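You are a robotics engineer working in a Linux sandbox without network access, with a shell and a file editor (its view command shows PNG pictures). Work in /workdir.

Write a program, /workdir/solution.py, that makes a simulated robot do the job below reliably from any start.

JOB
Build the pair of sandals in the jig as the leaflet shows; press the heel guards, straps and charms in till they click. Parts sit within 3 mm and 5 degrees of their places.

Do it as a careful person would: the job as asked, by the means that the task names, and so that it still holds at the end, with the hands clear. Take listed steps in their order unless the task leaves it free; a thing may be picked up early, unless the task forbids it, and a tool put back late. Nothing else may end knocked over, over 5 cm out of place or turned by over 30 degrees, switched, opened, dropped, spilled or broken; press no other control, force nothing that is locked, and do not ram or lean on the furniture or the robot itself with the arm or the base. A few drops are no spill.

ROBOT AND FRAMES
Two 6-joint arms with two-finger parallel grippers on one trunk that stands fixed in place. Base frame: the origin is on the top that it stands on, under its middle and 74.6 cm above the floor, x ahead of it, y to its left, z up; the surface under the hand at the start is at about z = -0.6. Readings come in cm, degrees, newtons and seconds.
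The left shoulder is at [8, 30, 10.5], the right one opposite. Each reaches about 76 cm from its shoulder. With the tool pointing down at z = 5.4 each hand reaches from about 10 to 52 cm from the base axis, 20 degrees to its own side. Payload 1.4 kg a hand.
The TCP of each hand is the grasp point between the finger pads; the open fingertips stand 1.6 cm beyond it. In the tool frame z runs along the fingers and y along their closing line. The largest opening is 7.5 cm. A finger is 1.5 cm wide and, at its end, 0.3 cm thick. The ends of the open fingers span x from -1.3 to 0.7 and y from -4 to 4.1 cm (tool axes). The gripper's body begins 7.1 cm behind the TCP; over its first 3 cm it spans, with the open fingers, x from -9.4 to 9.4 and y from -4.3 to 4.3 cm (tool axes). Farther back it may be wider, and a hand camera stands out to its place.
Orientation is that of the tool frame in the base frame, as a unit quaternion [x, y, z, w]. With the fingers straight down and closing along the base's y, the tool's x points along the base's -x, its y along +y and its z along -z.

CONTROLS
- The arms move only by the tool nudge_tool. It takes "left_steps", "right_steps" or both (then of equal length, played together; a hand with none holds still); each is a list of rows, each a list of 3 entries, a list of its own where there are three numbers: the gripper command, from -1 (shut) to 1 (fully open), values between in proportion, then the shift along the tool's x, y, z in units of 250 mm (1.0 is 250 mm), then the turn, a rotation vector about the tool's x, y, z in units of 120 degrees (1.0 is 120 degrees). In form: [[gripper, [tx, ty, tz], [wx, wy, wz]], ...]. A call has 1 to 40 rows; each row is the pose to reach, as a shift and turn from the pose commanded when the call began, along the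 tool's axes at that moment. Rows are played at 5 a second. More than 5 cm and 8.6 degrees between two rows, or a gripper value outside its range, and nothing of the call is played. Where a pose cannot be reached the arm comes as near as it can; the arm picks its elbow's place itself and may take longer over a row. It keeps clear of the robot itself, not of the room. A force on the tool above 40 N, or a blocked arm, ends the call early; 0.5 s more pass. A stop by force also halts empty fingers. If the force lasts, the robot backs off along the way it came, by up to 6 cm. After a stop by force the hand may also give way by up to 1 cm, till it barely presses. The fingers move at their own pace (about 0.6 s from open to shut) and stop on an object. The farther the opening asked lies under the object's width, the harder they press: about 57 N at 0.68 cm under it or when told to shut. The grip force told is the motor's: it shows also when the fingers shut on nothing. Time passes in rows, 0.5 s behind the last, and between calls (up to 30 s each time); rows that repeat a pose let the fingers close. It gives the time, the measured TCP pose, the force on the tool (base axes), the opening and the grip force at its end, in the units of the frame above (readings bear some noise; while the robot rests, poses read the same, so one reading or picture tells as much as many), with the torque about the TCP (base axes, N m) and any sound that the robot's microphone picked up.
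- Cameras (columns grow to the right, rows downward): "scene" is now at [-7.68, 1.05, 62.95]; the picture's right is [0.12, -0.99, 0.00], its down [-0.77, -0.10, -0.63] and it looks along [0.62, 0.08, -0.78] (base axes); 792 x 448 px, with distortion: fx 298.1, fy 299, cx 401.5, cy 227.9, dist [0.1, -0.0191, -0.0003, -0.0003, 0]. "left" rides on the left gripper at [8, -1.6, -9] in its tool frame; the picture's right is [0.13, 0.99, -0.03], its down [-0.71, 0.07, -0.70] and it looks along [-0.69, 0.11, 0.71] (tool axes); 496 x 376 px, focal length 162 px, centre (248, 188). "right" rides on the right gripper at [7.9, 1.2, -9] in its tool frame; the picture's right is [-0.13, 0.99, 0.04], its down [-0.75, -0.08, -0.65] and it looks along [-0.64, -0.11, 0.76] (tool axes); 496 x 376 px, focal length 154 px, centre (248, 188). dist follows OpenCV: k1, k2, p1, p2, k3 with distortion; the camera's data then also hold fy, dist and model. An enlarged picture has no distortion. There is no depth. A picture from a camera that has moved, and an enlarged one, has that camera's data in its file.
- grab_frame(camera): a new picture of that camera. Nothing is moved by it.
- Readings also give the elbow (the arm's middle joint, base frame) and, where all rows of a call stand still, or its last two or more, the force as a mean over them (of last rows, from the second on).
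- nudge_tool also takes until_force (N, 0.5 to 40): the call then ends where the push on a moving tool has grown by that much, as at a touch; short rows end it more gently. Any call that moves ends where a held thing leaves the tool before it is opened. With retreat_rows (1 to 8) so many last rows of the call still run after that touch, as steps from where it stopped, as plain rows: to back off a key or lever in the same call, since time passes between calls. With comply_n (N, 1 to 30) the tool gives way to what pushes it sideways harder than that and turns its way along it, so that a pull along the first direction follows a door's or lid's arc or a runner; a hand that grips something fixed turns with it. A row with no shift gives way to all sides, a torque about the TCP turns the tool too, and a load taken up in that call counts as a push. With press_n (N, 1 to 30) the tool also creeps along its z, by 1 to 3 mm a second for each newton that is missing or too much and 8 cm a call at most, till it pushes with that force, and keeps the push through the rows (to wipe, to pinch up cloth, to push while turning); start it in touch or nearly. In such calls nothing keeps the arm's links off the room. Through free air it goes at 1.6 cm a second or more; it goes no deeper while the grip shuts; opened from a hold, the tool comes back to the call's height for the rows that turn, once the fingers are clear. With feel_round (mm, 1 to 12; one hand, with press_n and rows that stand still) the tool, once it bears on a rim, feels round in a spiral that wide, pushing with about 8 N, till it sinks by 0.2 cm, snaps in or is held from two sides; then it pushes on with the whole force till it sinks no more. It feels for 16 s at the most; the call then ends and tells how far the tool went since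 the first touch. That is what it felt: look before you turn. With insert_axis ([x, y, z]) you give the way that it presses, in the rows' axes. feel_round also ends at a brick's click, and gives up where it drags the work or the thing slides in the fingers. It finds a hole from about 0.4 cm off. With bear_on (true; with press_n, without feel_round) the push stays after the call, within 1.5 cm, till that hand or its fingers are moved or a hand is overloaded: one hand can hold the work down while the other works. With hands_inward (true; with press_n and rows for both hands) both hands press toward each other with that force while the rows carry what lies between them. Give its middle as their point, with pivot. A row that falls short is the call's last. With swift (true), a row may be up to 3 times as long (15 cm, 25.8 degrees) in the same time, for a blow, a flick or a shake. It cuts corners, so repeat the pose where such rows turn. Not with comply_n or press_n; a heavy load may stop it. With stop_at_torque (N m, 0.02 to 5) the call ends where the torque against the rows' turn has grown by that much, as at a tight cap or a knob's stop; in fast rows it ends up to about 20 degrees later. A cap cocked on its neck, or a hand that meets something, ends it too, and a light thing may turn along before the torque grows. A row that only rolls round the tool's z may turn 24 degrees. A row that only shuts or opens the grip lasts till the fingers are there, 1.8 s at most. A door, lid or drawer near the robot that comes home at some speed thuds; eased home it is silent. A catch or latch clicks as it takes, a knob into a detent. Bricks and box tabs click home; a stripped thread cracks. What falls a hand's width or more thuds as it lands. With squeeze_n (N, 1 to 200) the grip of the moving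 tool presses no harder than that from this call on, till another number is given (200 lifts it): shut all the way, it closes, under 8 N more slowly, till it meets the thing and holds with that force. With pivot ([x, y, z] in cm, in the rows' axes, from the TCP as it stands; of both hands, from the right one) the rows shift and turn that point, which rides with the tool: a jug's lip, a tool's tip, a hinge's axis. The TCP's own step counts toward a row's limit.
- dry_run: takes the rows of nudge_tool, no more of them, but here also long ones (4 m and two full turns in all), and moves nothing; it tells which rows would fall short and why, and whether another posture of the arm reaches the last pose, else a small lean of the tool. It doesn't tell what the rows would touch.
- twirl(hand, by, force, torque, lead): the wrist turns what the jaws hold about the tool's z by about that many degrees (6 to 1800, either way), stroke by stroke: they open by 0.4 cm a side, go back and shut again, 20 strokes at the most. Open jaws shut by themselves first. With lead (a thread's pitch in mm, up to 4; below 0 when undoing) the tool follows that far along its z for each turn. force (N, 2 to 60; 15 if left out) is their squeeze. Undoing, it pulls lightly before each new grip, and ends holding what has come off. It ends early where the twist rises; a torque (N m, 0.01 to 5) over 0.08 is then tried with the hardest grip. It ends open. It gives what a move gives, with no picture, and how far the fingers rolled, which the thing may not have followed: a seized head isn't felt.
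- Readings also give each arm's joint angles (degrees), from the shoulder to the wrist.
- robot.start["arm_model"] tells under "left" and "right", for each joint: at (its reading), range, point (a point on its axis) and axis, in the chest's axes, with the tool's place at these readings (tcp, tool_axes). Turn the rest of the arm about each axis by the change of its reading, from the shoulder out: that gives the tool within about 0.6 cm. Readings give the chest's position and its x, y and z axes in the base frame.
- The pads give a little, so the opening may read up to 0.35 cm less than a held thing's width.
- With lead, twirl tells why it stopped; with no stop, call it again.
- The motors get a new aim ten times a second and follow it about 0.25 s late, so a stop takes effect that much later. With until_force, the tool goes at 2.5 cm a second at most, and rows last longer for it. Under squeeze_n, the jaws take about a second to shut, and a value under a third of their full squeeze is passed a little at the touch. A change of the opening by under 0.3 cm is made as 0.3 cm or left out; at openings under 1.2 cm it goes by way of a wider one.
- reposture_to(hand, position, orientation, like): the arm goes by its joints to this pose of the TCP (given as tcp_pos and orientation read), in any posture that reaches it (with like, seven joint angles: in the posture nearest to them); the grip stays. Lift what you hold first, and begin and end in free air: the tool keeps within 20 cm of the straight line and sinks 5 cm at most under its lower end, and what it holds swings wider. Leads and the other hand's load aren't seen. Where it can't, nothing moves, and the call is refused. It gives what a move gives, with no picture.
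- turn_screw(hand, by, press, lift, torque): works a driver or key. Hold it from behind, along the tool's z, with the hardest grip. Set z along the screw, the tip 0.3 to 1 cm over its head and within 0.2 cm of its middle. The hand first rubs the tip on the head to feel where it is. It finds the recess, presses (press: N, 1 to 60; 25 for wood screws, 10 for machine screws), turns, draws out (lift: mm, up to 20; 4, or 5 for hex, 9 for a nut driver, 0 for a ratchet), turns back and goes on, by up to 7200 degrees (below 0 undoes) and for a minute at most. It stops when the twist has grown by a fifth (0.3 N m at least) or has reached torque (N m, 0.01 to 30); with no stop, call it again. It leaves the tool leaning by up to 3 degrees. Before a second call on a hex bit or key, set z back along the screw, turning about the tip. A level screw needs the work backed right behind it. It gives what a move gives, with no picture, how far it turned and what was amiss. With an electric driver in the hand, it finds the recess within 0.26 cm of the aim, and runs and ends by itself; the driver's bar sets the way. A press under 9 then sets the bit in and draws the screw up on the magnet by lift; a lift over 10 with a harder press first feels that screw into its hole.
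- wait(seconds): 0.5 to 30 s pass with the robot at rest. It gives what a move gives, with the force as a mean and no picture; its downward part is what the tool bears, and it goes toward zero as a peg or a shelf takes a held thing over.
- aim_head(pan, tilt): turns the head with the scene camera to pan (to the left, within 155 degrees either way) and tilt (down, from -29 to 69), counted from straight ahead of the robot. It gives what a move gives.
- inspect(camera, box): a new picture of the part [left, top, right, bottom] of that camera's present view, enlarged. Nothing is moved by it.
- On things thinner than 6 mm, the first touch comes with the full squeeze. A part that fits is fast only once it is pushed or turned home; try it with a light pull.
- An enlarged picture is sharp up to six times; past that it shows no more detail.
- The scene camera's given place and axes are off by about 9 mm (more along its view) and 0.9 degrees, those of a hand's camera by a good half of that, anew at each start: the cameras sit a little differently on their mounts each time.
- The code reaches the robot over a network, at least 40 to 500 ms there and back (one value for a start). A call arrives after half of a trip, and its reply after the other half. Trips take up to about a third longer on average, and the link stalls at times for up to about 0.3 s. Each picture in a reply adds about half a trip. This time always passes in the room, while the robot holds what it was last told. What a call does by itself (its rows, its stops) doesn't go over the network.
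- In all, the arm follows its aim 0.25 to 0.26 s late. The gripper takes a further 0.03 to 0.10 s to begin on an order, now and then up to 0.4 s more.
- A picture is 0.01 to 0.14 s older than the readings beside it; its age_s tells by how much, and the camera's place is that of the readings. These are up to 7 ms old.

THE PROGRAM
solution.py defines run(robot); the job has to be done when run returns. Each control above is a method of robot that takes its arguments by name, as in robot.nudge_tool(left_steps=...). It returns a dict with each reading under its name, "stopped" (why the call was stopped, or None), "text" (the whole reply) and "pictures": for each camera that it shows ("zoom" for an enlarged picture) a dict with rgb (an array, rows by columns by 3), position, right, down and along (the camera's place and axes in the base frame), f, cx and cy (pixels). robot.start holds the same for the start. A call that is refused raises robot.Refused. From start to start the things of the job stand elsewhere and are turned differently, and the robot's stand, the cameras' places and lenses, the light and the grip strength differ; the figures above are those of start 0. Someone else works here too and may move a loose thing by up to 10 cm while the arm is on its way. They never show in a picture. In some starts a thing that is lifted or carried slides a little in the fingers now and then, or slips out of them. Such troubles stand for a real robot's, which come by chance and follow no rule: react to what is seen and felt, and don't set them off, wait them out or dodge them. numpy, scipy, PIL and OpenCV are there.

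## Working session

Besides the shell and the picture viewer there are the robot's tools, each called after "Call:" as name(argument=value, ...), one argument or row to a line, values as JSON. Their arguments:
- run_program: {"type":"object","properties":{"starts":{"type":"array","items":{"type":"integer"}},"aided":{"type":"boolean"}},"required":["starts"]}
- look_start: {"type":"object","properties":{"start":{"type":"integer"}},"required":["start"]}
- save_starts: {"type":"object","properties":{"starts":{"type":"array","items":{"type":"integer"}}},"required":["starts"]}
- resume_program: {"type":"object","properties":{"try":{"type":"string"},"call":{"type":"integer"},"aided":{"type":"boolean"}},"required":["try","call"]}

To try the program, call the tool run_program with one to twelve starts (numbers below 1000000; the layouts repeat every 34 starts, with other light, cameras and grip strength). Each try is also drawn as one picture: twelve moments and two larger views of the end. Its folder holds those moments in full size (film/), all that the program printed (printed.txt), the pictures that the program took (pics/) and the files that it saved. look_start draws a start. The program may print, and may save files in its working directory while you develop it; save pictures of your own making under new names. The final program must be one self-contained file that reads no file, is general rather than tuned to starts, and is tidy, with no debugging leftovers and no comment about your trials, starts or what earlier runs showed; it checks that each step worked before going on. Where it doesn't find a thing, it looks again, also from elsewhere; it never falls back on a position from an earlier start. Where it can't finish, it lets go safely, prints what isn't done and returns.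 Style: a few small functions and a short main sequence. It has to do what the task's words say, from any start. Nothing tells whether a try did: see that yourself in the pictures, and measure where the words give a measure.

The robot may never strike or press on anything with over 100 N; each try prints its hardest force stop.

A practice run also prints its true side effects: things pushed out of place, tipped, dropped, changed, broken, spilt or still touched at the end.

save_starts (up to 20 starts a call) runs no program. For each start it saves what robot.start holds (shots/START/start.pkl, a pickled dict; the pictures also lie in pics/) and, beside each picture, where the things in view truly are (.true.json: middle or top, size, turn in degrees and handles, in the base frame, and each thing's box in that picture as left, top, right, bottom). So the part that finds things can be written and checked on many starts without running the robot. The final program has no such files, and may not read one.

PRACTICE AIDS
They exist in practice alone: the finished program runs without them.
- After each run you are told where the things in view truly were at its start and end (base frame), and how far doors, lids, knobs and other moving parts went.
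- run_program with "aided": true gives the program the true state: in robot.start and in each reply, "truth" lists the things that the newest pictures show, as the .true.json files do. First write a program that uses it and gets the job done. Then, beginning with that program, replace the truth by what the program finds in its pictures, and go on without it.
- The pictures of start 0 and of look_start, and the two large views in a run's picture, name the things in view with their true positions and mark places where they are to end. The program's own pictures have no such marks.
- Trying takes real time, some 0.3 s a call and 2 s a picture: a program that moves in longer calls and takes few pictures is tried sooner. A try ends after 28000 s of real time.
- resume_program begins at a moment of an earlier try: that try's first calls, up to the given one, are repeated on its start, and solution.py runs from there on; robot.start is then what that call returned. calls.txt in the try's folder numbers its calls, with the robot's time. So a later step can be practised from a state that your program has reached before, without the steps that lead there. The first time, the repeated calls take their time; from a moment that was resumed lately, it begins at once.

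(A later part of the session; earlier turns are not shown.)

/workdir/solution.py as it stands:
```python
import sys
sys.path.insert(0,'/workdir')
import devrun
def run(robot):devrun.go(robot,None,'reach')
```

```bash
cd /workdir && cat src/5_*.py src/6_*.py
```

```text
# ------------------------------------------------------------------ maps of the table

TABLE = np.array([(-60, -43), (60, 37)])  # its corners; walls stand at its left and far edges


class Chart:
    """A regular grid over part of the table; rows run along y."""

    def __init__(self, low, high, step):
        self.low, self.step = np.asarray(low, float), step
        self.shape = tuple(np.round((np.asarray(high) - low) / step).astype(int)[::-1] + 1)

    def cells(self, points):
        return (np.asarray(points)[..., :2] - self.low) / self.step

    def points(self, height=0.):
        y, x = np.indices(self.shape, 'f')
        return np.dstack([x * self.step + self.low[0], y * self.step + self.low[1], np.full_like(x, height)])

    def lookup(self, image, points):
        x, y = np.moveaxis(np.nan_to_num(self.cells(points)).round().astype(int), -1, 0)
        return image[y.clip(0, self.shape[0] - 1), x.clip(0, self.shape[1] - 1)]

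    def paint(self, image, outline, value):
        cv2.fillPoly(image, [np.round(self.cells(outline) * 16).astype('int32')], float(value), shift=4)


def stitch(tiles, focal=1200):
    """One large picture from enlarged ones that share their camera."""
    corners = np.array([(np.array([(0, 0), t['rgb'].shape[1::-1]]) - (t['cx'], t['cy'])) * focal / t['f'] for t in tiles])
    low = corners.min((0, 1))
    size = (corners.max((0, 1)) - low).astype(int).tolist()
    rgb = np.zeros((*size[::-1], 3), 'uint8')
    for tile, (first, _) in zip(tiles, corners):
        zoom = focal / tile['f']
        cv2.warpAffine(tile['rgb'], np.c_[zoom * np.eye(2), first - low + (zoom - 1) / 2], size, rgb, borderMode=cv2.BORDER_TRANSPARENT)
    return dict(tiles[0], rgb=rgb, f=focal, cx=-low[0], cy=-low[1])


def from_above(view, chart, height):
    """What the view shows on the level plane at this height, and where it shows anything."""
    pixels = view.project(chart.points(height)).astype('f')
    image = cv2.remap(view.rgb, pixels, None, cv2.INTER_LINEAR)
    return image.astype('f'), view.shows(pixels) & image.any(-1)


def match_outlines(view, chart, height, outlines, turns):
    """For each cell: how well level outlines at this height, centred there, lie on edges, and at which turn."""
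    image, shown = from_above(view, chart, height)
    field = edge_field(cv2.GaussianBlur(image, (0, 0), .6)) * ndimage.binary_erosion(shown, iterations=3)
    shape = [fft.next_fast_len(n + int(16 / chart.step)) for n in chart.shape]
    spectrum = fft.fft2(ndimage.gaussian_filter(field, .8).astype('F'), shape)
    corners = [o @ (1, 1j) for o in outlines]
    sides = [(a, b - a, int(abs(b - a) / chart.step * 2) + 1) for c in corners for a, b in zip(c, np.roll(c, -1))]
    samples = np.concatenate([a + span * (np.arange(n) + .5) / n for a, span, n in sides]) / chart.step
    normals = np.concatenate([np.full(n, -span ** 2 / abs(span) / n) for _, span, n in sides])
    best, best_turn = np.full(chart.shape, -1, 'f'), np.zeros(chart.shape, 'f')
    for angle in turns:
        way, template = np.exp(1j * np.radians(angle)), np.zeros(shape, 'F')
        at = samples * way
        np.add.at(template, (at.imag.round().astype(int), at.real.round().astype(int)), normals * way ** 2 / abs(normals).sum())
        score = fft.ifft2(spectrum * fft.fft2(template).conj()).real[:chart.shape[0], :chart.shape[1]]
        best_turn[score > best] = angle
        best = np.maximum(best, score)
    return best, best_turn


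def peaks(chart, height, score, turns, count, apart):
    """The best matches that lie this far apart, as (score, pose)."""
    score, found = score.copy(), []
    for _ in range(count):
        y, x = np.unravel_index(score.argmax(), score.shape)
        found.append((score[y, x], pose((*(chart.low + chart.step * np.array([x, y])), height)) @ turn('z', turns[y, x])))
        cv2.circle(score, (int(x), int(y)), int(apart / chart.step), -1, -1)
    return found


def find_jig(view):
    """The jig's pose in the frame that the view's camera is given in."""
    chart = Chart((10, -50), (66, 50), .35)
    fits = match_outlines(view, chart, .5, [PLATE, *POCKETS], np.arange(-150, -29, 3))
    score, T = peaks(chart, .5 - JIG_TOP, *fits, 1, 1)[0]
    return T, score


PLAN = Chart(*TABLE, .16)


def silhouette(view, points, height=.6):
    """Mask, on the plan of the table at this height, of what these points' hull hides in the view."""
    eye = view.T[:3, 3]
    flat = eye + (points - eye) * (eye[2] - height) / np.maximum(eye[2] - points[:, 2:], 1)
    mask = np.zeros(PLAN.shape, 'uint8')
    PLAN.paint(mask, cv2.convexHull(flat[:, :2].astype('f'))[:, 0], 1)
    return cv2.dilate(mask, np.ones((5, 5), 'uint8')) > 0


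def not_table(balanced, shown):
    """Mask of the plan's cells that do not have the table's colour."""
    soft = cv2.GaussianBlur(balanced, (0, 0), 1.2)
    colour, level = chroma(soft), soft.mean(-1)
    sample = shown & (abs(colour) > .07) & (level > .5)
    if not sample.any():
        return sample
    usual = np.median(colour.real[sample]) + 1j * np.median(colour.imag[sample])
    plain = (abs(colour - usual) < .05 + .2 * abs(usual)) & (level > .4 * np.median(level[sample]))
    return ndimage.binary_opening(shown & ~plain, iterations=2)


def thick_parts(mask, radius):
    """The portion of a mask on the plan that discs of this radius can cover."""
    core = ndimage.distance_transform_edt(mask) * PLAN.step > radius
    return ndimage.distance_transform_edt(~core) * PLAN.step < radius + .5 if core.any() else core


def likely_spots(part, balanced, allowed):
    """Points on the plan where a patch of the part's size and colour shows."""
    shade, sigma = tint(balanced, part.colour), part.mesh.size / 5 / PLAN.step
    if part.colour == 'white':
        field = edge_field(150 * cv2.GaussianBlur(balanced, (0, 0), .6)) * allowed
        busy = ndimage.gaussian_filter(abs(field), sigma) - abs(ndimage.gaussian_filter(field, sigma))
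        likeness = 3 * busy * cv2.GaussianBlur(shade * allowed, (0, 0), sigma / 2)
    else:
        likeness = cv2.GaussianBlur(shade * allowed, (0, 0), sigma) - .8 * cv2.blur(shade, (int(7 * sigma),) * 2) * (part.kind != 'rack')
    spots = peaks(PLAN, .6, likeness, 0 * likeness, 8, part.mesh.size / 2)
    return [T[:3, 3] for score, T in spots if score > max(.05, .3 * spots[0][0])]


def outline_poses(part, view, allowed):
    """For each good match of a long flat part's outline: both ways round that it may lie."""
    top, bottom = part.mesh.hull[:, 2].max(), part.mesh.hull[:, 2].min()
    chart = Chart(*TABLE, .3)
    score, turns = match_outlines(view, chart, top - bottom, part.outlines, np.arange(0, 360, 5))
    spots = peaks(chart, -bottom, score * PLAN.lookup(allowed, chart.points()), turns, 6, 5)
    return [T @ turn('z', [-2, 0, 2, 178, 180, 182]) for _, T in spots]


def lowered(mesh, T, eye, support):
    """The pose, slid along the line of sight till the shape rests on the support's height."""
    sight = unit(move(T, mesh.middle) - eye)
    steps = np.arange(-6, 6, .02)[:, None] * sight
    clearance = move(T, mesh.hull)[:, 2].min() + steps[:, 2] - Room.chart.lookup(support, move(T, mesh.middle) + steps)
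    return pose(steps[np.argmax(clearance <= 0)]) @ T if clearance.min() <= 0 else T


def matches(part, view, pose_sets, support, reach, least):
    """Score and pose of the best fit from each set of poses."""
    def plausible(T):
        middle = move(T, part.mesh.middle)
        return view.shows(view.project(middle)) and all(norm((middle - at)[:2]) > 1.5 for at in (*BOLTS, *part.wrong_places))
    found = []
    for poses in pose_sets:
        if plausible(poses[0]):
            close = view.cropped(move(poses[0], part.mesh.middle), 1.7 * part.mesh.size + 1)
            poses = np.array([lowered(part.mesh, T, view.T[:3, 3], support) for T in poses])
            raised = move(poses[0], part.mesh.hull)[:, 2].min() > .5
            found.append(best_pose(part, poses, close, reach, (.5, .5, .5, 8, 8, 10) if raised and part.outlines else (.5, .5, .1, 2, 2, 10), 2))
    return [(score, T) for score, T, _ in found if score > least and plausible(T)]


def best_assignment(group, options):
    """One pose or None for each of these like parts, no two in the same place."""
    def worth(choice):
        places = [move(T, part.mesh.middle) for part, (_, T) in zip(group, choice) if T is not None]
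        apart = all(norm(a - b) > 2.5 for a, b in itertools.combinations(places, 2))
        return sum(score for score, _ in choice) * apart
    return [T for _, T in max(itertools.product(*(found + [(.1, None)] for found in options)), key=worth)]


def find_parts(view, wanted, known, ground, covered, least=.4):
    """Looks for the wanted parts, the large ones first. Returns the mask of other things on the table."""
    image, shown = from_above(view, PLAN, .6)
    balanced, heights, known = image / view.white.astype('f'), ground.copy(), list(known)
    shapes = [silhouette(view, move(thing.T, thing.mesh.hull)) for thing in known]
    foreign = not_table(balanced, shown) & ~covered
    for thing in known:
        stamp(heights, thing.mesh, thing.T)

    def kin(part):
        return -round(part.mesh.size), part.kind, part.colour

    def clutter():
        return ndimage.binary_fill_holes(foreign & ~np.any(shapes, 0))
    for _, group in itertools.groupby(sorted(wanted, key=kin), kin):
        group = list(group)
        part = group[0]
        allowed = shown & ~thick_parts(clutter(), 2.4 if part.mesh.size < 5 else 6)
        allowed &= ~np.any([shape & (thing.colour == part.colour) for thing, shape in zip(known, shapes)], 0)
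        options = [[] for _ in group]
        if part.outlines:
            sets, allowed = outline_poses(part, view, allowed & ~shapes[0]), allowed & shapes[0]
            options = [matches(one, view, sets, 0 * heights, .5, least) for one in group]
        if not part.outlines or any(one.carried for one in group):
            spots = likely_spots(part, balanced, allowed & ~(covered & (part.colour in ('white', 'dark'))))
            sets, support = [part.poses_at(spot, 8 + 30 / part.mesh.size) for spot in spots], heights * (part.kind != 'rack')
            options = [found + matches(one, view, sets, support, .3 * part.mesh.size, least) for one, found in zip(group, options)]
        log('options', part.name, [[round(float(s), 2) for s, _ in o] for o in options])  # DEV
        for one, T in zip(group, best_assignment(group, options)):
            one.T, one.seen_closely = T, False
            if T is not None:
                known.append(one)
                shapes.append(silhouette(view, move(T, one.mesh.hull)))
                stamp(heights, one.mesh, T)
    return clutter() & ~covered, covered | ~shown


def clutter_heights(clutter):
    """Guesses the height of unknown things from their breadth. Tall ones stand at the back, where the leaflet leans."""
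    inner = np.pad(clutter[6:-6, 6:-6], 6)
    labels, count = ndimage.label(ndimage.binary_opening(inner, iterations=3))
    radii = PLAN.step * np.array([0, *ndimage.maximum(ndimage.distance_transform_edt(labels), labels, np.arange(count) + 1)])
    at_back = PLAN.points()[..., 1] > 10
    leaflet = np.isin(labels, np.flatnonzero(np.bincount(labels.ravel()) * PLAN.step ** 2 > 400)) & (labels > 0) & at_back
    heights = np.where((radii[labels] > 2.2) & at_back, 20, np.minimum(1.5 * radii, 3.9)[labels])
    slope = 2 + 1.3 * PLAN.step * np.maximum.accumulate(leaflet).cumsum(0)
    return np.where(slope > 2, slope, heights).astype('f')


# ------------------------------------------------------------------ keeping clear

def box(low, high, step):
    """Points on a box's faces."""
    sides = [np.linspace(a, b, int((b - a) / step) + 2) for a, b in zip(low, high)]
    grid = np.stack(np.meshgrid(*sides), -1).reshape(-1, 3)
    return grid[((grid == low) | (grid == high)).any(1)]


BODY = np.vstack([box((-9.4, -4.6, -11), (1.5, 4.6, -7.1), 1.6), box((1.5, -3.3, -11), (9.6, 3.3, -7.3), 1.6),
                  box((-8.5, -4, -20), (0, 4, -11), 3)])
BODY_CORNERS = np.vstack([box((-9.4, -4.6, -11), (9.6, 4.6, -7.1), 6), box((-8.5, -4, -20), (0, 4, -19), 9)])
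HAND_BALLS = np.array([(-3.8, 0, -6.1), (4, 0, -10)])
BASE_PLATE = rounded(8.6, 21.7, .2)


def bones(arm, q):
    """Points along the arm's links, from the shoulder to the hand."""
    frames = arm.base @ chain(q)
    local = {1: [(0, 0, 0), (0, 0, 9), (0, 0, 18)], 2: [(0, 0, 0), (-6, 0, 3), (-6, 0, 10), (-6, 0, 17)], 3: [(0, 0, 0)], 5: [(0, 0, 0)]}
    return np.concatenate([move(frames[..., j, :, :], points) for j, points in local.items()], -2)


class Room:
    """The height of all that stands on the table, widened for fingers, hands and links."""
    chart = Chart((-72, -60), (72, 48), .2)

    def __init__(self, heights):
        self.fine = cv2.dilate(heights, cv2.getStructuringElement(cv2.MORPH_CROSS, (3, 3)))
        self.wide = cv2.dilate(heights, cv2.getStructuringElement(cv2.MORPH_ELLIPSE, (9, 9)))
        self.vast = cv2.dilate(heights, np.ones((51, 51), 'uint8'))

    def headroom(self, heights, points):
        return (points[..., 2] - self.chart.lookup(heights, points)).min(-1)

    def in_sight(self, eye, point):
        """Whether nothing but the point's close surroundings hides it."""
        ray = point + unit(eye - point)[..., None, :] * np.arange(1.5, 12, .4)[:, None]
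        return self.headroom(self.fine, ray) > 0


def stamp(heights, mesh, T):
    """Raises the height map by a shape."""
    triangles = move(T, mesh.tri)
    triangles = triangles[np.cross(triangles[:, 1] - triangles[:, 0], triangles[:, 2] - triangles[:, 0])[:, 2] > 1e-5]
    low = np.maximum(Room.chart.cells(triangles.min((0, 1))).astype(int) - 1, 0)
    area = heights[low[1]:low[1] + int(5 * mesh.size) + 4, low[0]:low[0] + int(5 * mesh.size) + 4]
    layer, tops = np.zeros_like(area), triangles[..., 2].max(1)
    for k in np.argsort(tops) if area.size else []:
        Room.chart.paint(layer, triangles[k, :, :2] - low * Room.chart.step, tops[k])
    for floor in mesh.floors:
        Room.chart.paint(layer, move(T, floor)[:, :2] - low * Room.chart.step, move(T, floor)[:, 2].max())
    np.maximum(area, layer, out=area)


def bare_table(stand):
    """Height map of the walls, the jig with its bolts and the arms' base plates."""
    x, y, _ = np.moveaxis(Room.chart.points(), -1, 0)
    heights = np.where((x < TABLE[0, 0] - 4) | (y > TABLE[1, 1]), 99, 0).astype('f')
    for outline, height in [(PLATE, JIG_TOP), *((pocket, POCKET_FLOOR) for pocket in POCKETS)]:
        Room.chart.paint(heights, outline, height)
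    for side, bolt in zip((-1, 1), BOLTS):
        Room.chart.paint(heights, circle(.6, 12, bolt[:2]), .65)
        Room.chart.paint(heights, move(stand, ring(BASE_PLATE + (6, 30 * side), 0)), 1.3)
    Room.chart.paint(heights, move(stand, ring(circle(6), 0)), 3)
    return heights


def distance(a, b):
    """The least distance between two sets of points."""
    return norm(a[..., None, :] - b[..., None, :, :], axis=-1).min((-1, -2))


def shoulder_gap(T, arm, q, body=7.3, camera=2.2):
    """How far a hand at T, taken as a ball for its body and one for its camera, keeps from an arm's foot and shoulder."""
    foot = move(arm.base, [(0, 0, -8), (0, 0, -4.2), (0, 5.5, -10), (0, -5.5, -10)])
    upper_arm = move(arm.base @ chain(q)[..., 1, :, :], np.outer((0, 4, 8, 12), (0, 0, 1)))
    balls = (move(T, [(-3.8, 0, -6.1)]), body), (move(T, [(7.9, 1.3, -10.2), (7.9, -1.3, -10.2)]), camera)
    return np.min([distance(centres, post) - radius - 4.2 for centres, radius in balls for post in (foot, upper_arm)], 0)


def arm_is_clear(arm, q, room, margin=.7):
    """Whether the links clear the room, and the arm clears the trunk, the other arm and its own shoulder."""
    other, T, read = arm.other, arm.place(q), q - arm.terms[2]
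    links, hand = bones(arm, q), move(T, BODY_CORNERS)
    trunk = move(arm.stand, np.linspace((0, 0, 0), (-7, 0, 60), 13))
    other_hand = move(other.place(other.home), HAND_BALLS)
    others = np.vstack([bones(other, other.home), trunk, other_hand])
    wrist = move(inv(arm.base), links[..., -1:, :])[..., 0, :2]
    plate = norm((abs(move(inv(arm.base @ lift(-10.5)), hand)) - (4.5, 11, 1.5)).clip(0), axis=-1).min(-1)
    spare = [arm.leeway(q) - 1, norm(wrist, axis=-1) - 5.5, plate - 1.5, room.headroom(room.vast, links[..., 1:, :]) - 4,
             distance(links, others) - 11.5, distance(hand, others[2:]) - 6.5, distance(move(T, HAND_BALLS), other_hand) - 16.5,
             shoulder_gap(T, other, other.home) - .3, shoulder_gap(T, arm, q, 6.4, 3.4), shoulder_gap(arm.place(read), arm, read)]
    return np.min(spare + [abs(q - barred).max(-1) - 6 for barred in arm.barred], 0) > margin


def joint_path(postures, stride):
    """Postures from the first through all others, so spaced that the tool moves at most `stride` cm between them."""
    path = [postures[:1]]
    for a, b in zip(postures, postures[1:]):
        T = forward(np.linspace(a, b, 21))
        fastest = max(norm(gap(T[:-1], T[1:]).reshape(-1, 2, 3) / [[1], [1.8]], axis=2).max(), abs(b - a).max() / 50)
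        path.append(np.linspace(a, b, int(np.ceil(20 * fastest / stride)) + 1)[1:])
    return np.vstack(path)


def detours(start, goal):
    """Postures by which a route might lead, the shortest ways first."""
    def vias(q):
        tucked = [np.array([q[0], *middle, 0, q[5]]) for middle in ((-10, 110, 75), (-15, 85, 80))]
        return [[q - (0, back, 0, 0, 0, 0)] for back in (0, 5, 10, 16, 24)] + [[t] for t in tucked] + [[q - (0, 6, 0, 0, 0, 0), t] for t in tucked]
    ways = [np.array([start, *a, *b[::-1], goal]) for a in vias(start) for b in vias(goal)]
    yield from sorted(ways, key=lambda way: norm(np.diff(way, axis=0) * (1, 1, .8, .5, .4, .3), axis=1).sum())
    for _ in range(150):
        yield np.array([start, *(np.array([start, goal]) + RANDOM.normal((0, -10, 0, -5, 0, 0), 14, (2, 6))), goal])


def plan_route(arm, goal, room, load=np.zeros((0, 3))):
    """A joint path on which the hand and its load gain height quickly and pass well over everything."""
    points = np.vstack([BODY, finger_points(max(arm.width, arm.opening))[::3], load])
    for way in detours(arm.q, goal):
        path = joint_path(way, 1.2)
        T = arm.place(path)
        travelled = np.r_[0, norm(np.diff(T[:, :2, 3], axis=0), axis=1).cumsum()]
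        free = room.headroom(room.wide, move(T, points))
        needed = np.minimum(2.5, np.minimum(free[0] + .4 * travelled, free[-1] + .4 * (travelled[-1] - travelled)))
        clear = arm_is_clear(arm, path, room, 0)
        if (free > np.minimum(needed, 2.8) - .3).all() and clear[clear.argmax():].all() and clear[:8].any():
            return way
    raise Trouble('no clear way for the %s arm' % arm.side)


def travel(arm, goal, room, load=np.zeros((0, 3))):
    way = plan_route(arm, goal, room, load)
    path = joint_path(np.vstack([arm.command, arm.commands(way[1:])]), 3.2 if len(load) else 4.3)
    arm.play(np.vstack([path[1:], path[-1:]]))


def park(arm, room, swing=50, bow=-30):
    """Raises the arm out of the other one's way, swung outward and bowed forward by as nearly these angles as it can."""
    wanted = swing if arm.side == 'left' else -swing, bow
    for turned, shoulder in sorted(itertools.product(range(-60, 61, 10), range(-30, 21, 10)), key=lambda way: abs(np.subtract(way, wanted)) @ (3, 1)):
        q = np.array([turned, shoulder, 55 - .8 * shoulder, 75, 0, 0])
        if arm_is_clear(arm, q, room) and room.headroom(room.wide, move(arm.place(q), np.vstack([BODY, (0, 0, TIP)]))) > 2:
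            arm.home = q
            return travel(arm, q, room) if abs(arm.q - q).max() > 5 else None
    raise Trouble('no room to park the %s arm' % arm.side)


def natural(arm, point, lean, twist):
    """Tool orientations at a point: leaning outward from the arm's base, and twisted about the tool's axis."""
    radial = point - arm.base[:3, 3]
    return turn('z', np.degrees(np.arctan2(radial[1], radial[0]))) @ turn('y', 180. - lean) @ turn('z', twist)


def viewpoints(arm, point, size, room):
    """Postures from which the hand's camera sees the point well, with their costs."""
    spots = np.array([(1.5, 0, 7), (3, 0, 10), (-3, 0, 9), (-6, 0, 14)]) * (1, 1, 1 + size / 50)
    lean, twist, spot = (a.ravel() for a in np.meshgrid(np.arange(0, 46, 15.), np.arange(-90, 91, 30.), np.arange(4)))
    R = natural(arm, point, lean, twist)
    T = pose(point - (R[:, :3, :3] @ spots[spot, :, None])[..., 0], R)
    q = arm.joints(T)
    good = arm.leeway(q) > 3
    T, q, cost = T[good], q[good], (lean / 20 + abs(twist) / 90 + spot)[good]
    good = arm_is_clear(arm, q, room) & (room.headroom(room.wide, move(T, np.vstack([BODY, finger_points(WIDEST)]))) > 1.5)
    return q[good], (cost + 4 * ~room.in_sight((T @ arm.mount)[:, :3, 3], point))[good]
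```

```bash
cd /workdir && cat src/8_*.py; cat S devrun.py build.sh
```

```text
# ------------------------------------------------------------------ choosing grasps

# By kind: squeeze (N), force that presses it home (N), height of the approach, how far short of its seat it is let go
Handling = namedtuple('Handling', 'squeeze force rise short')
HANDLING = {'sole': Handling(14, 6, 2.4, 0), 'cushion': Handling(9, 6, 1.8, .5), 'footbed': Handling(10, 6, 1.8, .27),
            'guard': Handling(6, 34, 3.4, .5), 'strap': Handling(6, 34, 2.4, .4), 'charm': Handling(200, 34, 2.2, 0)}
# Where on the pads a part may sit: x in the tool's frame, distance from the tip, cost
PADS = [(.07, .75, 0), (.07, .42, .2), (.07, .28, .5), (.4, .23, 1), (-.3, .23, 1)]
DEEP_PADS = [(.07, 1.5, 0), (.07, 1.1, .7)]
Grasps = namedtuple('Grasps', 'pose width opening cost')
Place = namedtuple('Place', 'host T cost short is_seat', defaults=(0, 0, False))
Move = namedtuple('Move', 'cost arm grasp width opening place')


def opposite_sides(outline, z, step):
    """Pinches across an outline that will not slip."""
    for angle in np.arange(0, 180, step):
        R = turn('z', angle)[:2, :2]
        along, aside = (outline @ R).T
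        a, b = aside[along > along.max() - .03], aside[along < along.min() + .03]
        skew = max(a.min() - b.max(), b.min() - a.max(), 0) / np.ptp(along)
        if skew < .4:
            centre = R @ ((along.max() + along.min()) / 2, (a.mean() + b.mean()) / 2)
            yield (*centre, z), angle, np.ptp(along), 8 * skew + .7 * (max(np.ptp(a), np.ptp(b)) < .25 * np.ptp(along)) + np.ptp(along) / 2


def pinches(part):
    """Where the fingers may close on a part: the point between them, their direction about z, the width and a cost."""
    top, outline = part.mesh.hull[:, 2].max(), part.mesh.hull[:, :2]
    if part.kind == 'charm':
        heights = (.47, .6 if tilt(part.T) < 135 else .27)
        return [(*pinch, cost + extra) for z, extra in zip(heights, (0, .7)) for *pinch, cost in opposite_sides(outline, z, 9)]
    if part.kind == 'cushion':
        return list(opposite_sides(outline, top - .1, 15))
    if part.kind == 'footbed':
        return [((0, y, top - .15), 0, 4.9, abs(y - .5) / 3) for y in (-1, .5, 2, 3.5)]
    if part.kind == 'sole':
        sides = [[np.interp(y, *side[np.argsort(side[:, 1])].T[::-1]) for side in (outline[outline[:, 0] < 0], outline[outline[:, 0] > 0])]
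                 for y in (-1, -2.5, -4)]
        return [(((a + b) / 2, y, -.4), 0, b - a, -y / 4) for y, (a, b) in zip((-1, -2.5, -4), sides)]
    if part.kind == 'guard':
        return [((0, -.44, top / 2 + z), 0, 4.89, abs(z) / 2) for z in (-1.3, -.6, 0, .6, 1.3)]
    return [((0, .3, 2.3), 0, 5.84, 4), ((0, 0, top - 1), 90, 5.6, 0)]


def make_grasps(points, pitches, pads, margins):
    """Poses of the tool in a part's frame."""
    rows = [(pose(point) @ turn('z', angle + flip) @ turn('y', 180 + pitches) @ pose((-x, 0, depth - TIP)),
             width, min(WIDEST, width + 2 * margin), cost + pad_cost + 4 * (margins[0] - margin))
            for (point, angle, width, cost), flip, (x, depth, pad_cost), margin in itertools.product(points, (-90, 90), pads, margins)]
    poses, *others = zip(*rows)
    return Grasps(np.concatenate(poses), *(np.repeat(column, len(pitches)) for column in others))


def grasps_of(part):
    most = 42 if len(part.rests) == 1 else 180
    pitches = np.arange(-most, min(most + 1, 180), 6.)
    if part.kind != 'guard':
        return make_grasps(pinches(part), pitches, PADS[part.kind == 'charm':], (.55, .3))
    across = make_grasps(pinches(part), pitches, DEEP_PADS, (.55, .3))  # it turns out of a shallow pinch
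    along = make_grasps([((-GUARD_HEIGHT / 2, y, x), 0, GUARD_HEIGHT, 3) for x, y in arc(2.35, 205, 335, 3)], pitches, PADS[:1], (.55, .3))
    return Grasps(*map(np.concatenate, zip(across, along._replace(pose=turn('y', 90) @ along.pose))))


def selected(grasps, which):
    return Grasps(*(column[which] for column in grasps))


def workable(arm, places, grasps, costs, room, rise, enough=np.inf, one_per=None):
    """Adds to the costs, by place and grasp, what it takes to get the hand there; infinite where that cannot be done.

    The cheapest pairs are tried first, till there are enough, and if asked only till there is one per 'place' or 'grasp'.
    """
    downward, sideways = (places[:, 2, :3] @ grasps.pose[:, :3, axis].T for axis in (2, 1))
    pairs = np.argwhere(np.isfinite(costs) & (downward < -.5) & ((abs(sideways) < .35) | (grasps.opening == 0)))
    i, k = pairs[RANDOM.permutation(len(pairs))[:20000]].T
    T, totals = places[i] @ grasps.pose[k], np.full(costs.shape, np.inf)
    q = arm.joints(np.array([T, lift(rise) @ T]))
    slack = arm.leeway(q).min(0)
    cost = costs[i, k] + 4 * (1 + downward[i, k]) + 4 * abs(sideways[i, k]) + (10 - slack).clip(0) / 5
    order, key = np.flatnonzero(slack > 3), {'place': i, 'grasp': k, None: np.arange(len(i))}[one_per]
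    order = order[room.headroom(room.wide, move(T[order], BODY_CORNERS)) > .2]
    order = order[np.argsort(cost[order])]
    while len(order) and enough > 0:
        n = order[:200]
        fingers = move(T[n], finger_points(grasps.opening[k[n]]))
        free = np.minimum(room.headroom(room.fine, fingers), room.headroom(room.wide, move(T[n], BODY)) - .2)
        cost[n] += 4 * (.3 - free).clip(0) + (.3 - room.headroom(room.wide, fingers)).clip(0, .5)
        n = n[free > .04]
        n = n[arm_is_clear(arm, q[:, n], room).all(0)]
        totals[i[n], k[n]] = cost[n]
        order, enough = order[200:][~np.isin(key[order[200:]], key[n])], enough - len(n)
    return totals


def leaning(T, axis, lean):
    """The pose, tipped about one of its own axes."""
    return T @ pose(R=spin(np.multiply.outer(lean, axis)))


def tipped_back(part, seat, ahead, height, lean):
    """A heel guard's pose over its slot, leaning back on its foot."""
    foot = pose(move(seat, part.mesh.middle) + (0, -1, -GUARD_HEIGHT / 2))
    return pose((0, ahead, part.entry + height)) @ foot @ turn('x', lean) @ inv(foot) @ seat


def present_hold(arm):
    return Grasps(arm.grasp[None], np.array([arm.span]), np.array([arm.width + .4]), np.zeros(1))


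def ways_to_take(arm, part, room):
    if arm.load:
        return present_hold(arm)
    T, grasps = part.T, grasps_of(part)
    costs = grasps.cost + norm(T[:3, 3] - arm.base[:3, 3]) / 30
    for side, hold in part.failed_holds[-6:]:
        costs += (side == arm.side) * (.5 + 3 * np.exp(-(norm(angles(inv(hold) @ grasps.pose), axis=1) / 15) ** 2))
    costs = workable(arm, T[None], grasps, costs[None], room, HANDLING[part.kind].rise)[0]
    return selected(grasps._replace(cost=costs), np.isfinite(costs))


def handling_costs(arm, part, places, grasps, room, **limits):
    """By place and grasp: the cost of holding the part there."""
    _, poses, costs, short, is_seat = map(np.array, zip(*places))
    too_narrow = np.outer(is_seat, abs(grasps.pose[:, 0, 1]) > .7) & (part.kind == 'strap')  # squeezed across, it misses its slots
    costs = np.where(too_narrow, np.inf, costs[:, None] + grasps.cost)
    if part.kind == 'guard' and is_seat.all():
        for lean in (7, 14):
            costs += 4 * np.isinf(workable(arm, tipped_back(part, poses, -.3, .3, lean), grasps, costs, room, .3))
    return workable(arm, pose(np.outer(short, (0, 0, 1))) @ poses, grasps, costs, room, HANDLING[part.kind].rise, **limits)


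def moves(arms, part, places, room):
    """For the places that the part can be taken to: the best move to each, the cheapest first."""
    found = []
    for arm in arms:
        grasps = ways_to_take(arm, part, room)
        if len(grasps.pose) and places:
            costs = handling_costs(arm, part, places, grasps, room, enough=400)
            found += [Move(row[k], arm, grasps.pose[k], grasps.width[k], grasps.opening[k], place)
                      for place, row, k in zip(places, costs, costs.argmin(1)) if np.isfinite(row[k])]
    return sorted(found, key=lambda option: option.cost)


def seat_places(part):
    seats = part.seats[(tilt(part.seats) < 90) | (part.kind == 'guard' and not part.turned_over)]
    return [Place(part.host, T, 0, HANDLING[part.kind].short, True) for T in seats]


def awkwardness(part, poses):
    """How far these poses are turned from the part's seat."""
    between = inv(part.seat @ part.symmetry[:1 if part.turned_over else None])[:, None] @ poses
    turned = np.degrees(np.arccos(((np.trace(between[..., :3, :3], axis1=-2, axis2=-1) - 1) / 2).clip(-1, 1)))
    return (tilt(between) / 15 + turned / 90).min(0)


def table_places(part, arms, room):
    """Free places on the table, in front of the robot, where the part may be laid down."""
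    spots = Chart(TABLE[0] + 10, (TABLE[1, 0] - 10, 20), 4).points().reshape(-1, 3) + (*RANDOM.uniform(-2, 2, 2), 0)
    clearance = Room.chart.lookup(ndimage.distance_transform_edt(room.fine == 0), spots) * Room.chart.step
    reach = np.min([abs(norm((spots - arm.base[:3, 3])[:, :2], axis=1) - 32) for arm in arms], 0)
    costs = reach / 8 + norm(spots, axis=1) / 25 + (11 - clearance).clip(0) / 3
    good = np.flatnonzero((clearance > 3) & (move(inv(arms[0].stand), spots)[:, 0] > 14))
    chosen = good[np.argsort(costs[good] + RANDOM.uniform(0, 1.5, len(good)))[:10]]
    rests = [alike for rest in part.rests for alike in sorted(part.symmetry[:, :3, :3] @ rest, key=part.T[2, :3].dot)[:2]]
    turns = orientations(np.unique(np.round(rests, 6), axis=0), folds(1), 30) @ pose(-part.mesh.middle)
    turns[:, 2, 3] -= move(turns, part.mesh.hull)[..., 2].min(1)
    poses = (pose(spots[chosen])[:, None] @ turns).reshape(-1, 4, 4)
    samples = part.mesh.points[::len(part.mesh.points) // 60] - part.mesh.middle
    footprint = part.mesh.middle + np.vstack([samples * .4, samples + .5 * unit(samples)])
    free = Room.chart.lookup(room.wide, move(poses, footprint)).max(1) == 0
    shaky = [max(0, 12 - steadiness(part.mesh, -T[2, :3])) for T in turns]
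    costs = np.add.outer(costs[chosen], shaky).ravel() + awkwardness(part, poses) + RANDOM.uniform(2, 3, len(poses))
    return [Place(None, T, cost) for T, cost in zip(poses[free], costs[free])]


def hole_places(part):
    """A charm can stand in its hole, turned any way, while the hand takes a new hold."""
    poses = part.seats[0] @ turn('z', np.arange(0, 360, 15))
    return [Place(part.host, T, cost + RANDOM.uniform(), .3) for T, cost in zip(poses, awkwardness(part, poses))]


def slanted(part, place):
    """Ways to let a part go at a slant, from which it sinks onto a place where it lies on its side."""
    along = place.T[:3, 2]
    across = np.cross((0, 0, 1), along)
    for slant in {'charm': [12 * across], 'guard': [42 * across, 90 * along, -90 * along]}.get(part.kind, []):
        T = nudged(place.T @ pose(part.mesh.middle), np.r_[0, 0, 0, slant]) @ pose(-part.mesh.middle)
        if abs(along[2]) < .1:
            yield place._replace(T=lift(-move(T, part.mesh.hull)[:, 2].min()) @ T, cost=place.cost + 3 + norm(slant) / 10)


def stages(arms, part, room):
    """The part's seat, and then the places from which it takes one, two and three moves to get there."""
    goals = seat_places(part)
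    yield goals
    places = table_places(part, arms, room) + (hole_places(part) if part.kind == 'charm' else [])
    grasps = grasps_of(part)
    grasps = selected(grasps, RANDOM.permutation(len(grasps.pose))[:6000])
    for _ in range(3):
        costs = np.full(len(places), np.inf)
        for arm in arms if goals else []:
            onward = handling_costs(arm, part, goals, grasps, room, one_per='grasp').min(0)
            useful = selected(grasps._replace(cost=onward), np.isfinite(onward))
            costs = np.minimum(costs, handling_costs(arm, part, places, useful, room, one_per='place').min(1, initial=np.inf))
        goals = [place._replace(cost=cost) for place, cost in zip(places, costs) if np.isfinite(cost)]
        goals += [other for place in goals for other in slanted(part, place)]
        yield goals


def next_move(bench, part):
    """The first of the fewest moves that take the part to its seat, if there are any."""
    room = bench.room(part)
    if any(len(ways_to_take(arm, part, room).pose) for arm in bench.arms):
        for goals in stages(bench.arms, part, room):
            for plan in moves(bench.arms, part, goals, room):
                return plan


def free_slides(bench, part, room):
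    """Steps by which a part can slide, with costs that are lower the easier it is to get at afterwards."""
    outline, foot = ring(part.outline, 0), move(part.T, part.mesh.hull)[:, 2].min()
    rim = np.linspace(outline, np.roll(outline, 1, 0), 8).reshape(-1, 3) + (0, 0, foot)
    core = rim - .4 * unit(rim - rim.mean(0))
    space = ndimage.distance_transform_edt(room.fine == 0) * Room.chart.step
    for way, length in itertools.product(ring(circle(1, 24), 0), (2, 4.5, 8)):
        end = part.middle + length * way
        if room.headroom(room.fine, core + way * np.linspace(.5, length, 12)[:, None, None]).min() > -.1:
            reach = min(abs(norm((end - arm.base[:3, 3])[:2]) - 32) for arm in bench.arms)
            yield length * way, 2 * max(reach, 10) - 2 * min(Room.chart.lookup(space, end), 3.5) - length / 2 + RANDOM.uniform(0, 3)


def touch_points(part, way):
    """Where the shut fingertips may start to push a part this way, with costs. A guard on its back rocks if pushed across."""
    corners = move(part.T, part.mesh.hull) - part.middle
    behind = part.middle + way * (corners @ way).min() + (0, 0, corners[:, 2].min())
    across = (part.kind == 'guard') * np.cross(way, part.T[:3, 2])[2] ** 2
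    return [(behind - back * way, 2 * abs(back - 1.2) + 16 * across, back) for back in (.7, 1.2, 2, 3)]


def best_slide(bench, part):
    """A way to push a part to where it is easier to get at: the arm, its tool's first pose and step, and the part's step."""
    room, without = bench.room(), bench.room(part)
    options = [(point, step + (back - .4) * unit(step), step, cost + extra) for step, cost in free_slides(bench, part, without)
               for point, extra, back in touch_points(part, unit(step))]
    best = np.inf, None
    for arm in bench.arms if options else []:
        points, steps, gains, costs = map(np.array, zip(*options))
        outward = np.interp(norm((part.middle - arm.base[:3, 3])[:2]), (8, 20, 40, 60), (-35, 0, 0, 35))
        aside, lean, twist = RANDOM.uniform((-50, outward - 24, -120), (50, outward + 24, 120), (600, 3)).T
        poses = turn('z', aside) @ natural(arm, part.middle, lean, twist) @ pose((-.07, 0, -TIP))
        poses[:, 2, 3] += .35 - move(poses, finger_points(0))[..., 2].min(1)
        grasps = Grasps(poses, *np.zeros((3, len(poses))))
        grasps = selected(grasps, arm.leeway(arm.joints(pose(part.middle) @ poses)) > 0)
        edge_on = 1 - abs(unit(steps) @ unit(grasps.pose[:, :3, 1] * (1, 1, 0)).T)
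        totals = workable(arm, pose(points), grasps, costs[:, None] + 6 * edge_on, room, HANDLING[part.kind].rise, 2000)
        for share in (1, .5):
            totals[np.isinf(workable(arm, pose(points + share * steps), grasps, totals, without, 1))] = np.inf
        if totals.min(initial=np.inf) < best[0]:
            i, k = np.unravel_index(totals.argmin(), totals.shape)
            best = totals[i, k], (arm, pose(points[i]) @ grasps.pose[k], steps[i], gains[i])
    return best[1]
#!/bin/sh
# S last [folder call] : dev solution.py
R=None; [ -n "$2" ] && R="('$2',$3)"
printf "import sys\nsys.path.insert(0,'/workdir')\nimport devrun\ndef run(robot):devrun.go(robot,$R,$1)\n" > /workdir/solution.py
"""dev wrapper: counts calls, pickles checkpoints; RESUME=(folder,call) continues from one"""
import re,pickle,sys,traceback,time
import sandals
from sandals import *
class Counted:
    def __init__(s,robot):s.r=robot;s.start=robot.start;s.Refused=robot.Refused
    def __getattr__(s,n):
        f=getattr(s.r,n)
        def g(**k):
            COUNT[1]+=1
            r=f(**k);COUNT[2]=r.get('time_s',COUNT[2])
            if n in('nudge_tool','wait'):
                odd=[l for l in r['text'].split('\n') if not re.match(r'(left|right)(_tcp|_orien|_contact|_torque|_grip|_joint|_elbow|_mean| joints allow)|chest|head pan|time_s|stops so far',l)]
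                if odd:log('   TEXT',' | '.join(odd)[:200])
            return r
        return g
def save(bench):
    R=bench.robot;bench.robot=None;keepers=[(a.robot,a.reply) for a in bench.arms]
    for a in bench.arms:a.robot=None;a.reply={k:v for k,v in a.reply.items() if k!='pictures'}
    M=[(p,p.mesh) for p in [bench.rack]+bench.parts]
    for p,m in M:p.mesh=None
    import gzip
    with gzip.open('ck%04d.pkl'%COUNT[1],'wb',1) as f:pickle.dump(bench,f)
    for p,m in M:p.mesh=m
    bench.robot=R
    for a in bench.arms:a.robot=R
def loadck(folder,call):
    import gzip;f='/workdir/runs/%s/ck%04d.pkl'%(folder,call)
    try:bench=pickle.load(gzip.open(f))
    except gzip.BadGzipFile:bench=pickle.load(open(f,'rb'))
    rack,parts=make_parts()
    for p,n in zip([bench.rack]+bench.parts,[rack]+parts):
        p.mesh,p.seat,p.entry,p.rests=n.mesh,n.seat,n.entry,n.rests
        for k,v in n.__dict__.items():p.__dict__.setdefault(k,v)
    return bench
def reach(b,p):
    examine(b,p)
    if any(len(ways_to_take(a,p,b.room(p)).pose) for a in b.arms):p.ok=True
    else:set_aside(b,p)
def go(robot,resume=None,last=18,then=None):
    robot=Counted(robot);t0=time.time()
    if resume:
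        bench=loadck(*resume);bench.robot=robot;COUNT[1]=resume[1]
        for a in bench.arms:a.robot=robot;a.clicked=False
    else:
        bench=Bench(robot);bench.prepare()
    todo=list(bench.parts[:last] if isinstance(last,int) else bench.parts if last=='reach' else [bench.parts[i] for i in last]);spent=Counter();skip=set();now=None;dumped=resume
    while 1:
        lost=[p for p in bench.parts if p not in skip and (p.T is None or p.kind=='charm' and not p.confirmed)]
        if not lost and not dumped:
            dumped=1;pickle.dump((bench.stand,{p.name:p.T for p in [bench.rack]+bench.parts},bench.clutter.astype('f2')),open('layout.pkl','wb'))
            if last=='reach':todo=[p for p in todo if p not in skip and not any(len(ways_to_take(a,p,bench.room(p)).pose) for a in bench.arms)]
        left=[p for p in todo if p not in skip and (not hasattr(p,'ok') if last=='reach' else not p.placed and p.host.placed and not any(o in skip and o.host is p.host and o.T is not None and bench.jig.distance_to([o.middle])<0 for o in bench.parts))]
        if not left:break
        step,part=(examine,lost[0]) if lost else (reach if last=='reach' else advance,left[0])
        if part is not now and (not lost or part.T is None):now=part;log('==',part.name,'real %.0f cpu %.0f'%(time.time()-t0,time.process_time()))
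        if spent[part]>(130 if last=='reach' else 330):skip.add(part);log('GAVE UP');continue
        if step is not examine:save(bench)
        c=COUNT[1]
        try:attempt(bench,step,part)
        except Exception:log('CRASH',traceback.format_exc());spent[part]+=100
        spent[part]+=max(COUNT[1]-c,12)
    log('ALL DONE');save(bench)
    for a in bench.arms:park(a,bench.room())
#!/bin/sh
# sandals.py = all sections; ./build.sh final -> solution.py without DEV lines
export LC_ALL=C; cd /workdir; cat src/[0-9]*.py > sandals.py
[ "$1" = final ] && grep -v '# DEV' sandals.py | sed 's/, like=None//' > solution.py
python3 -c "import sandals"
```

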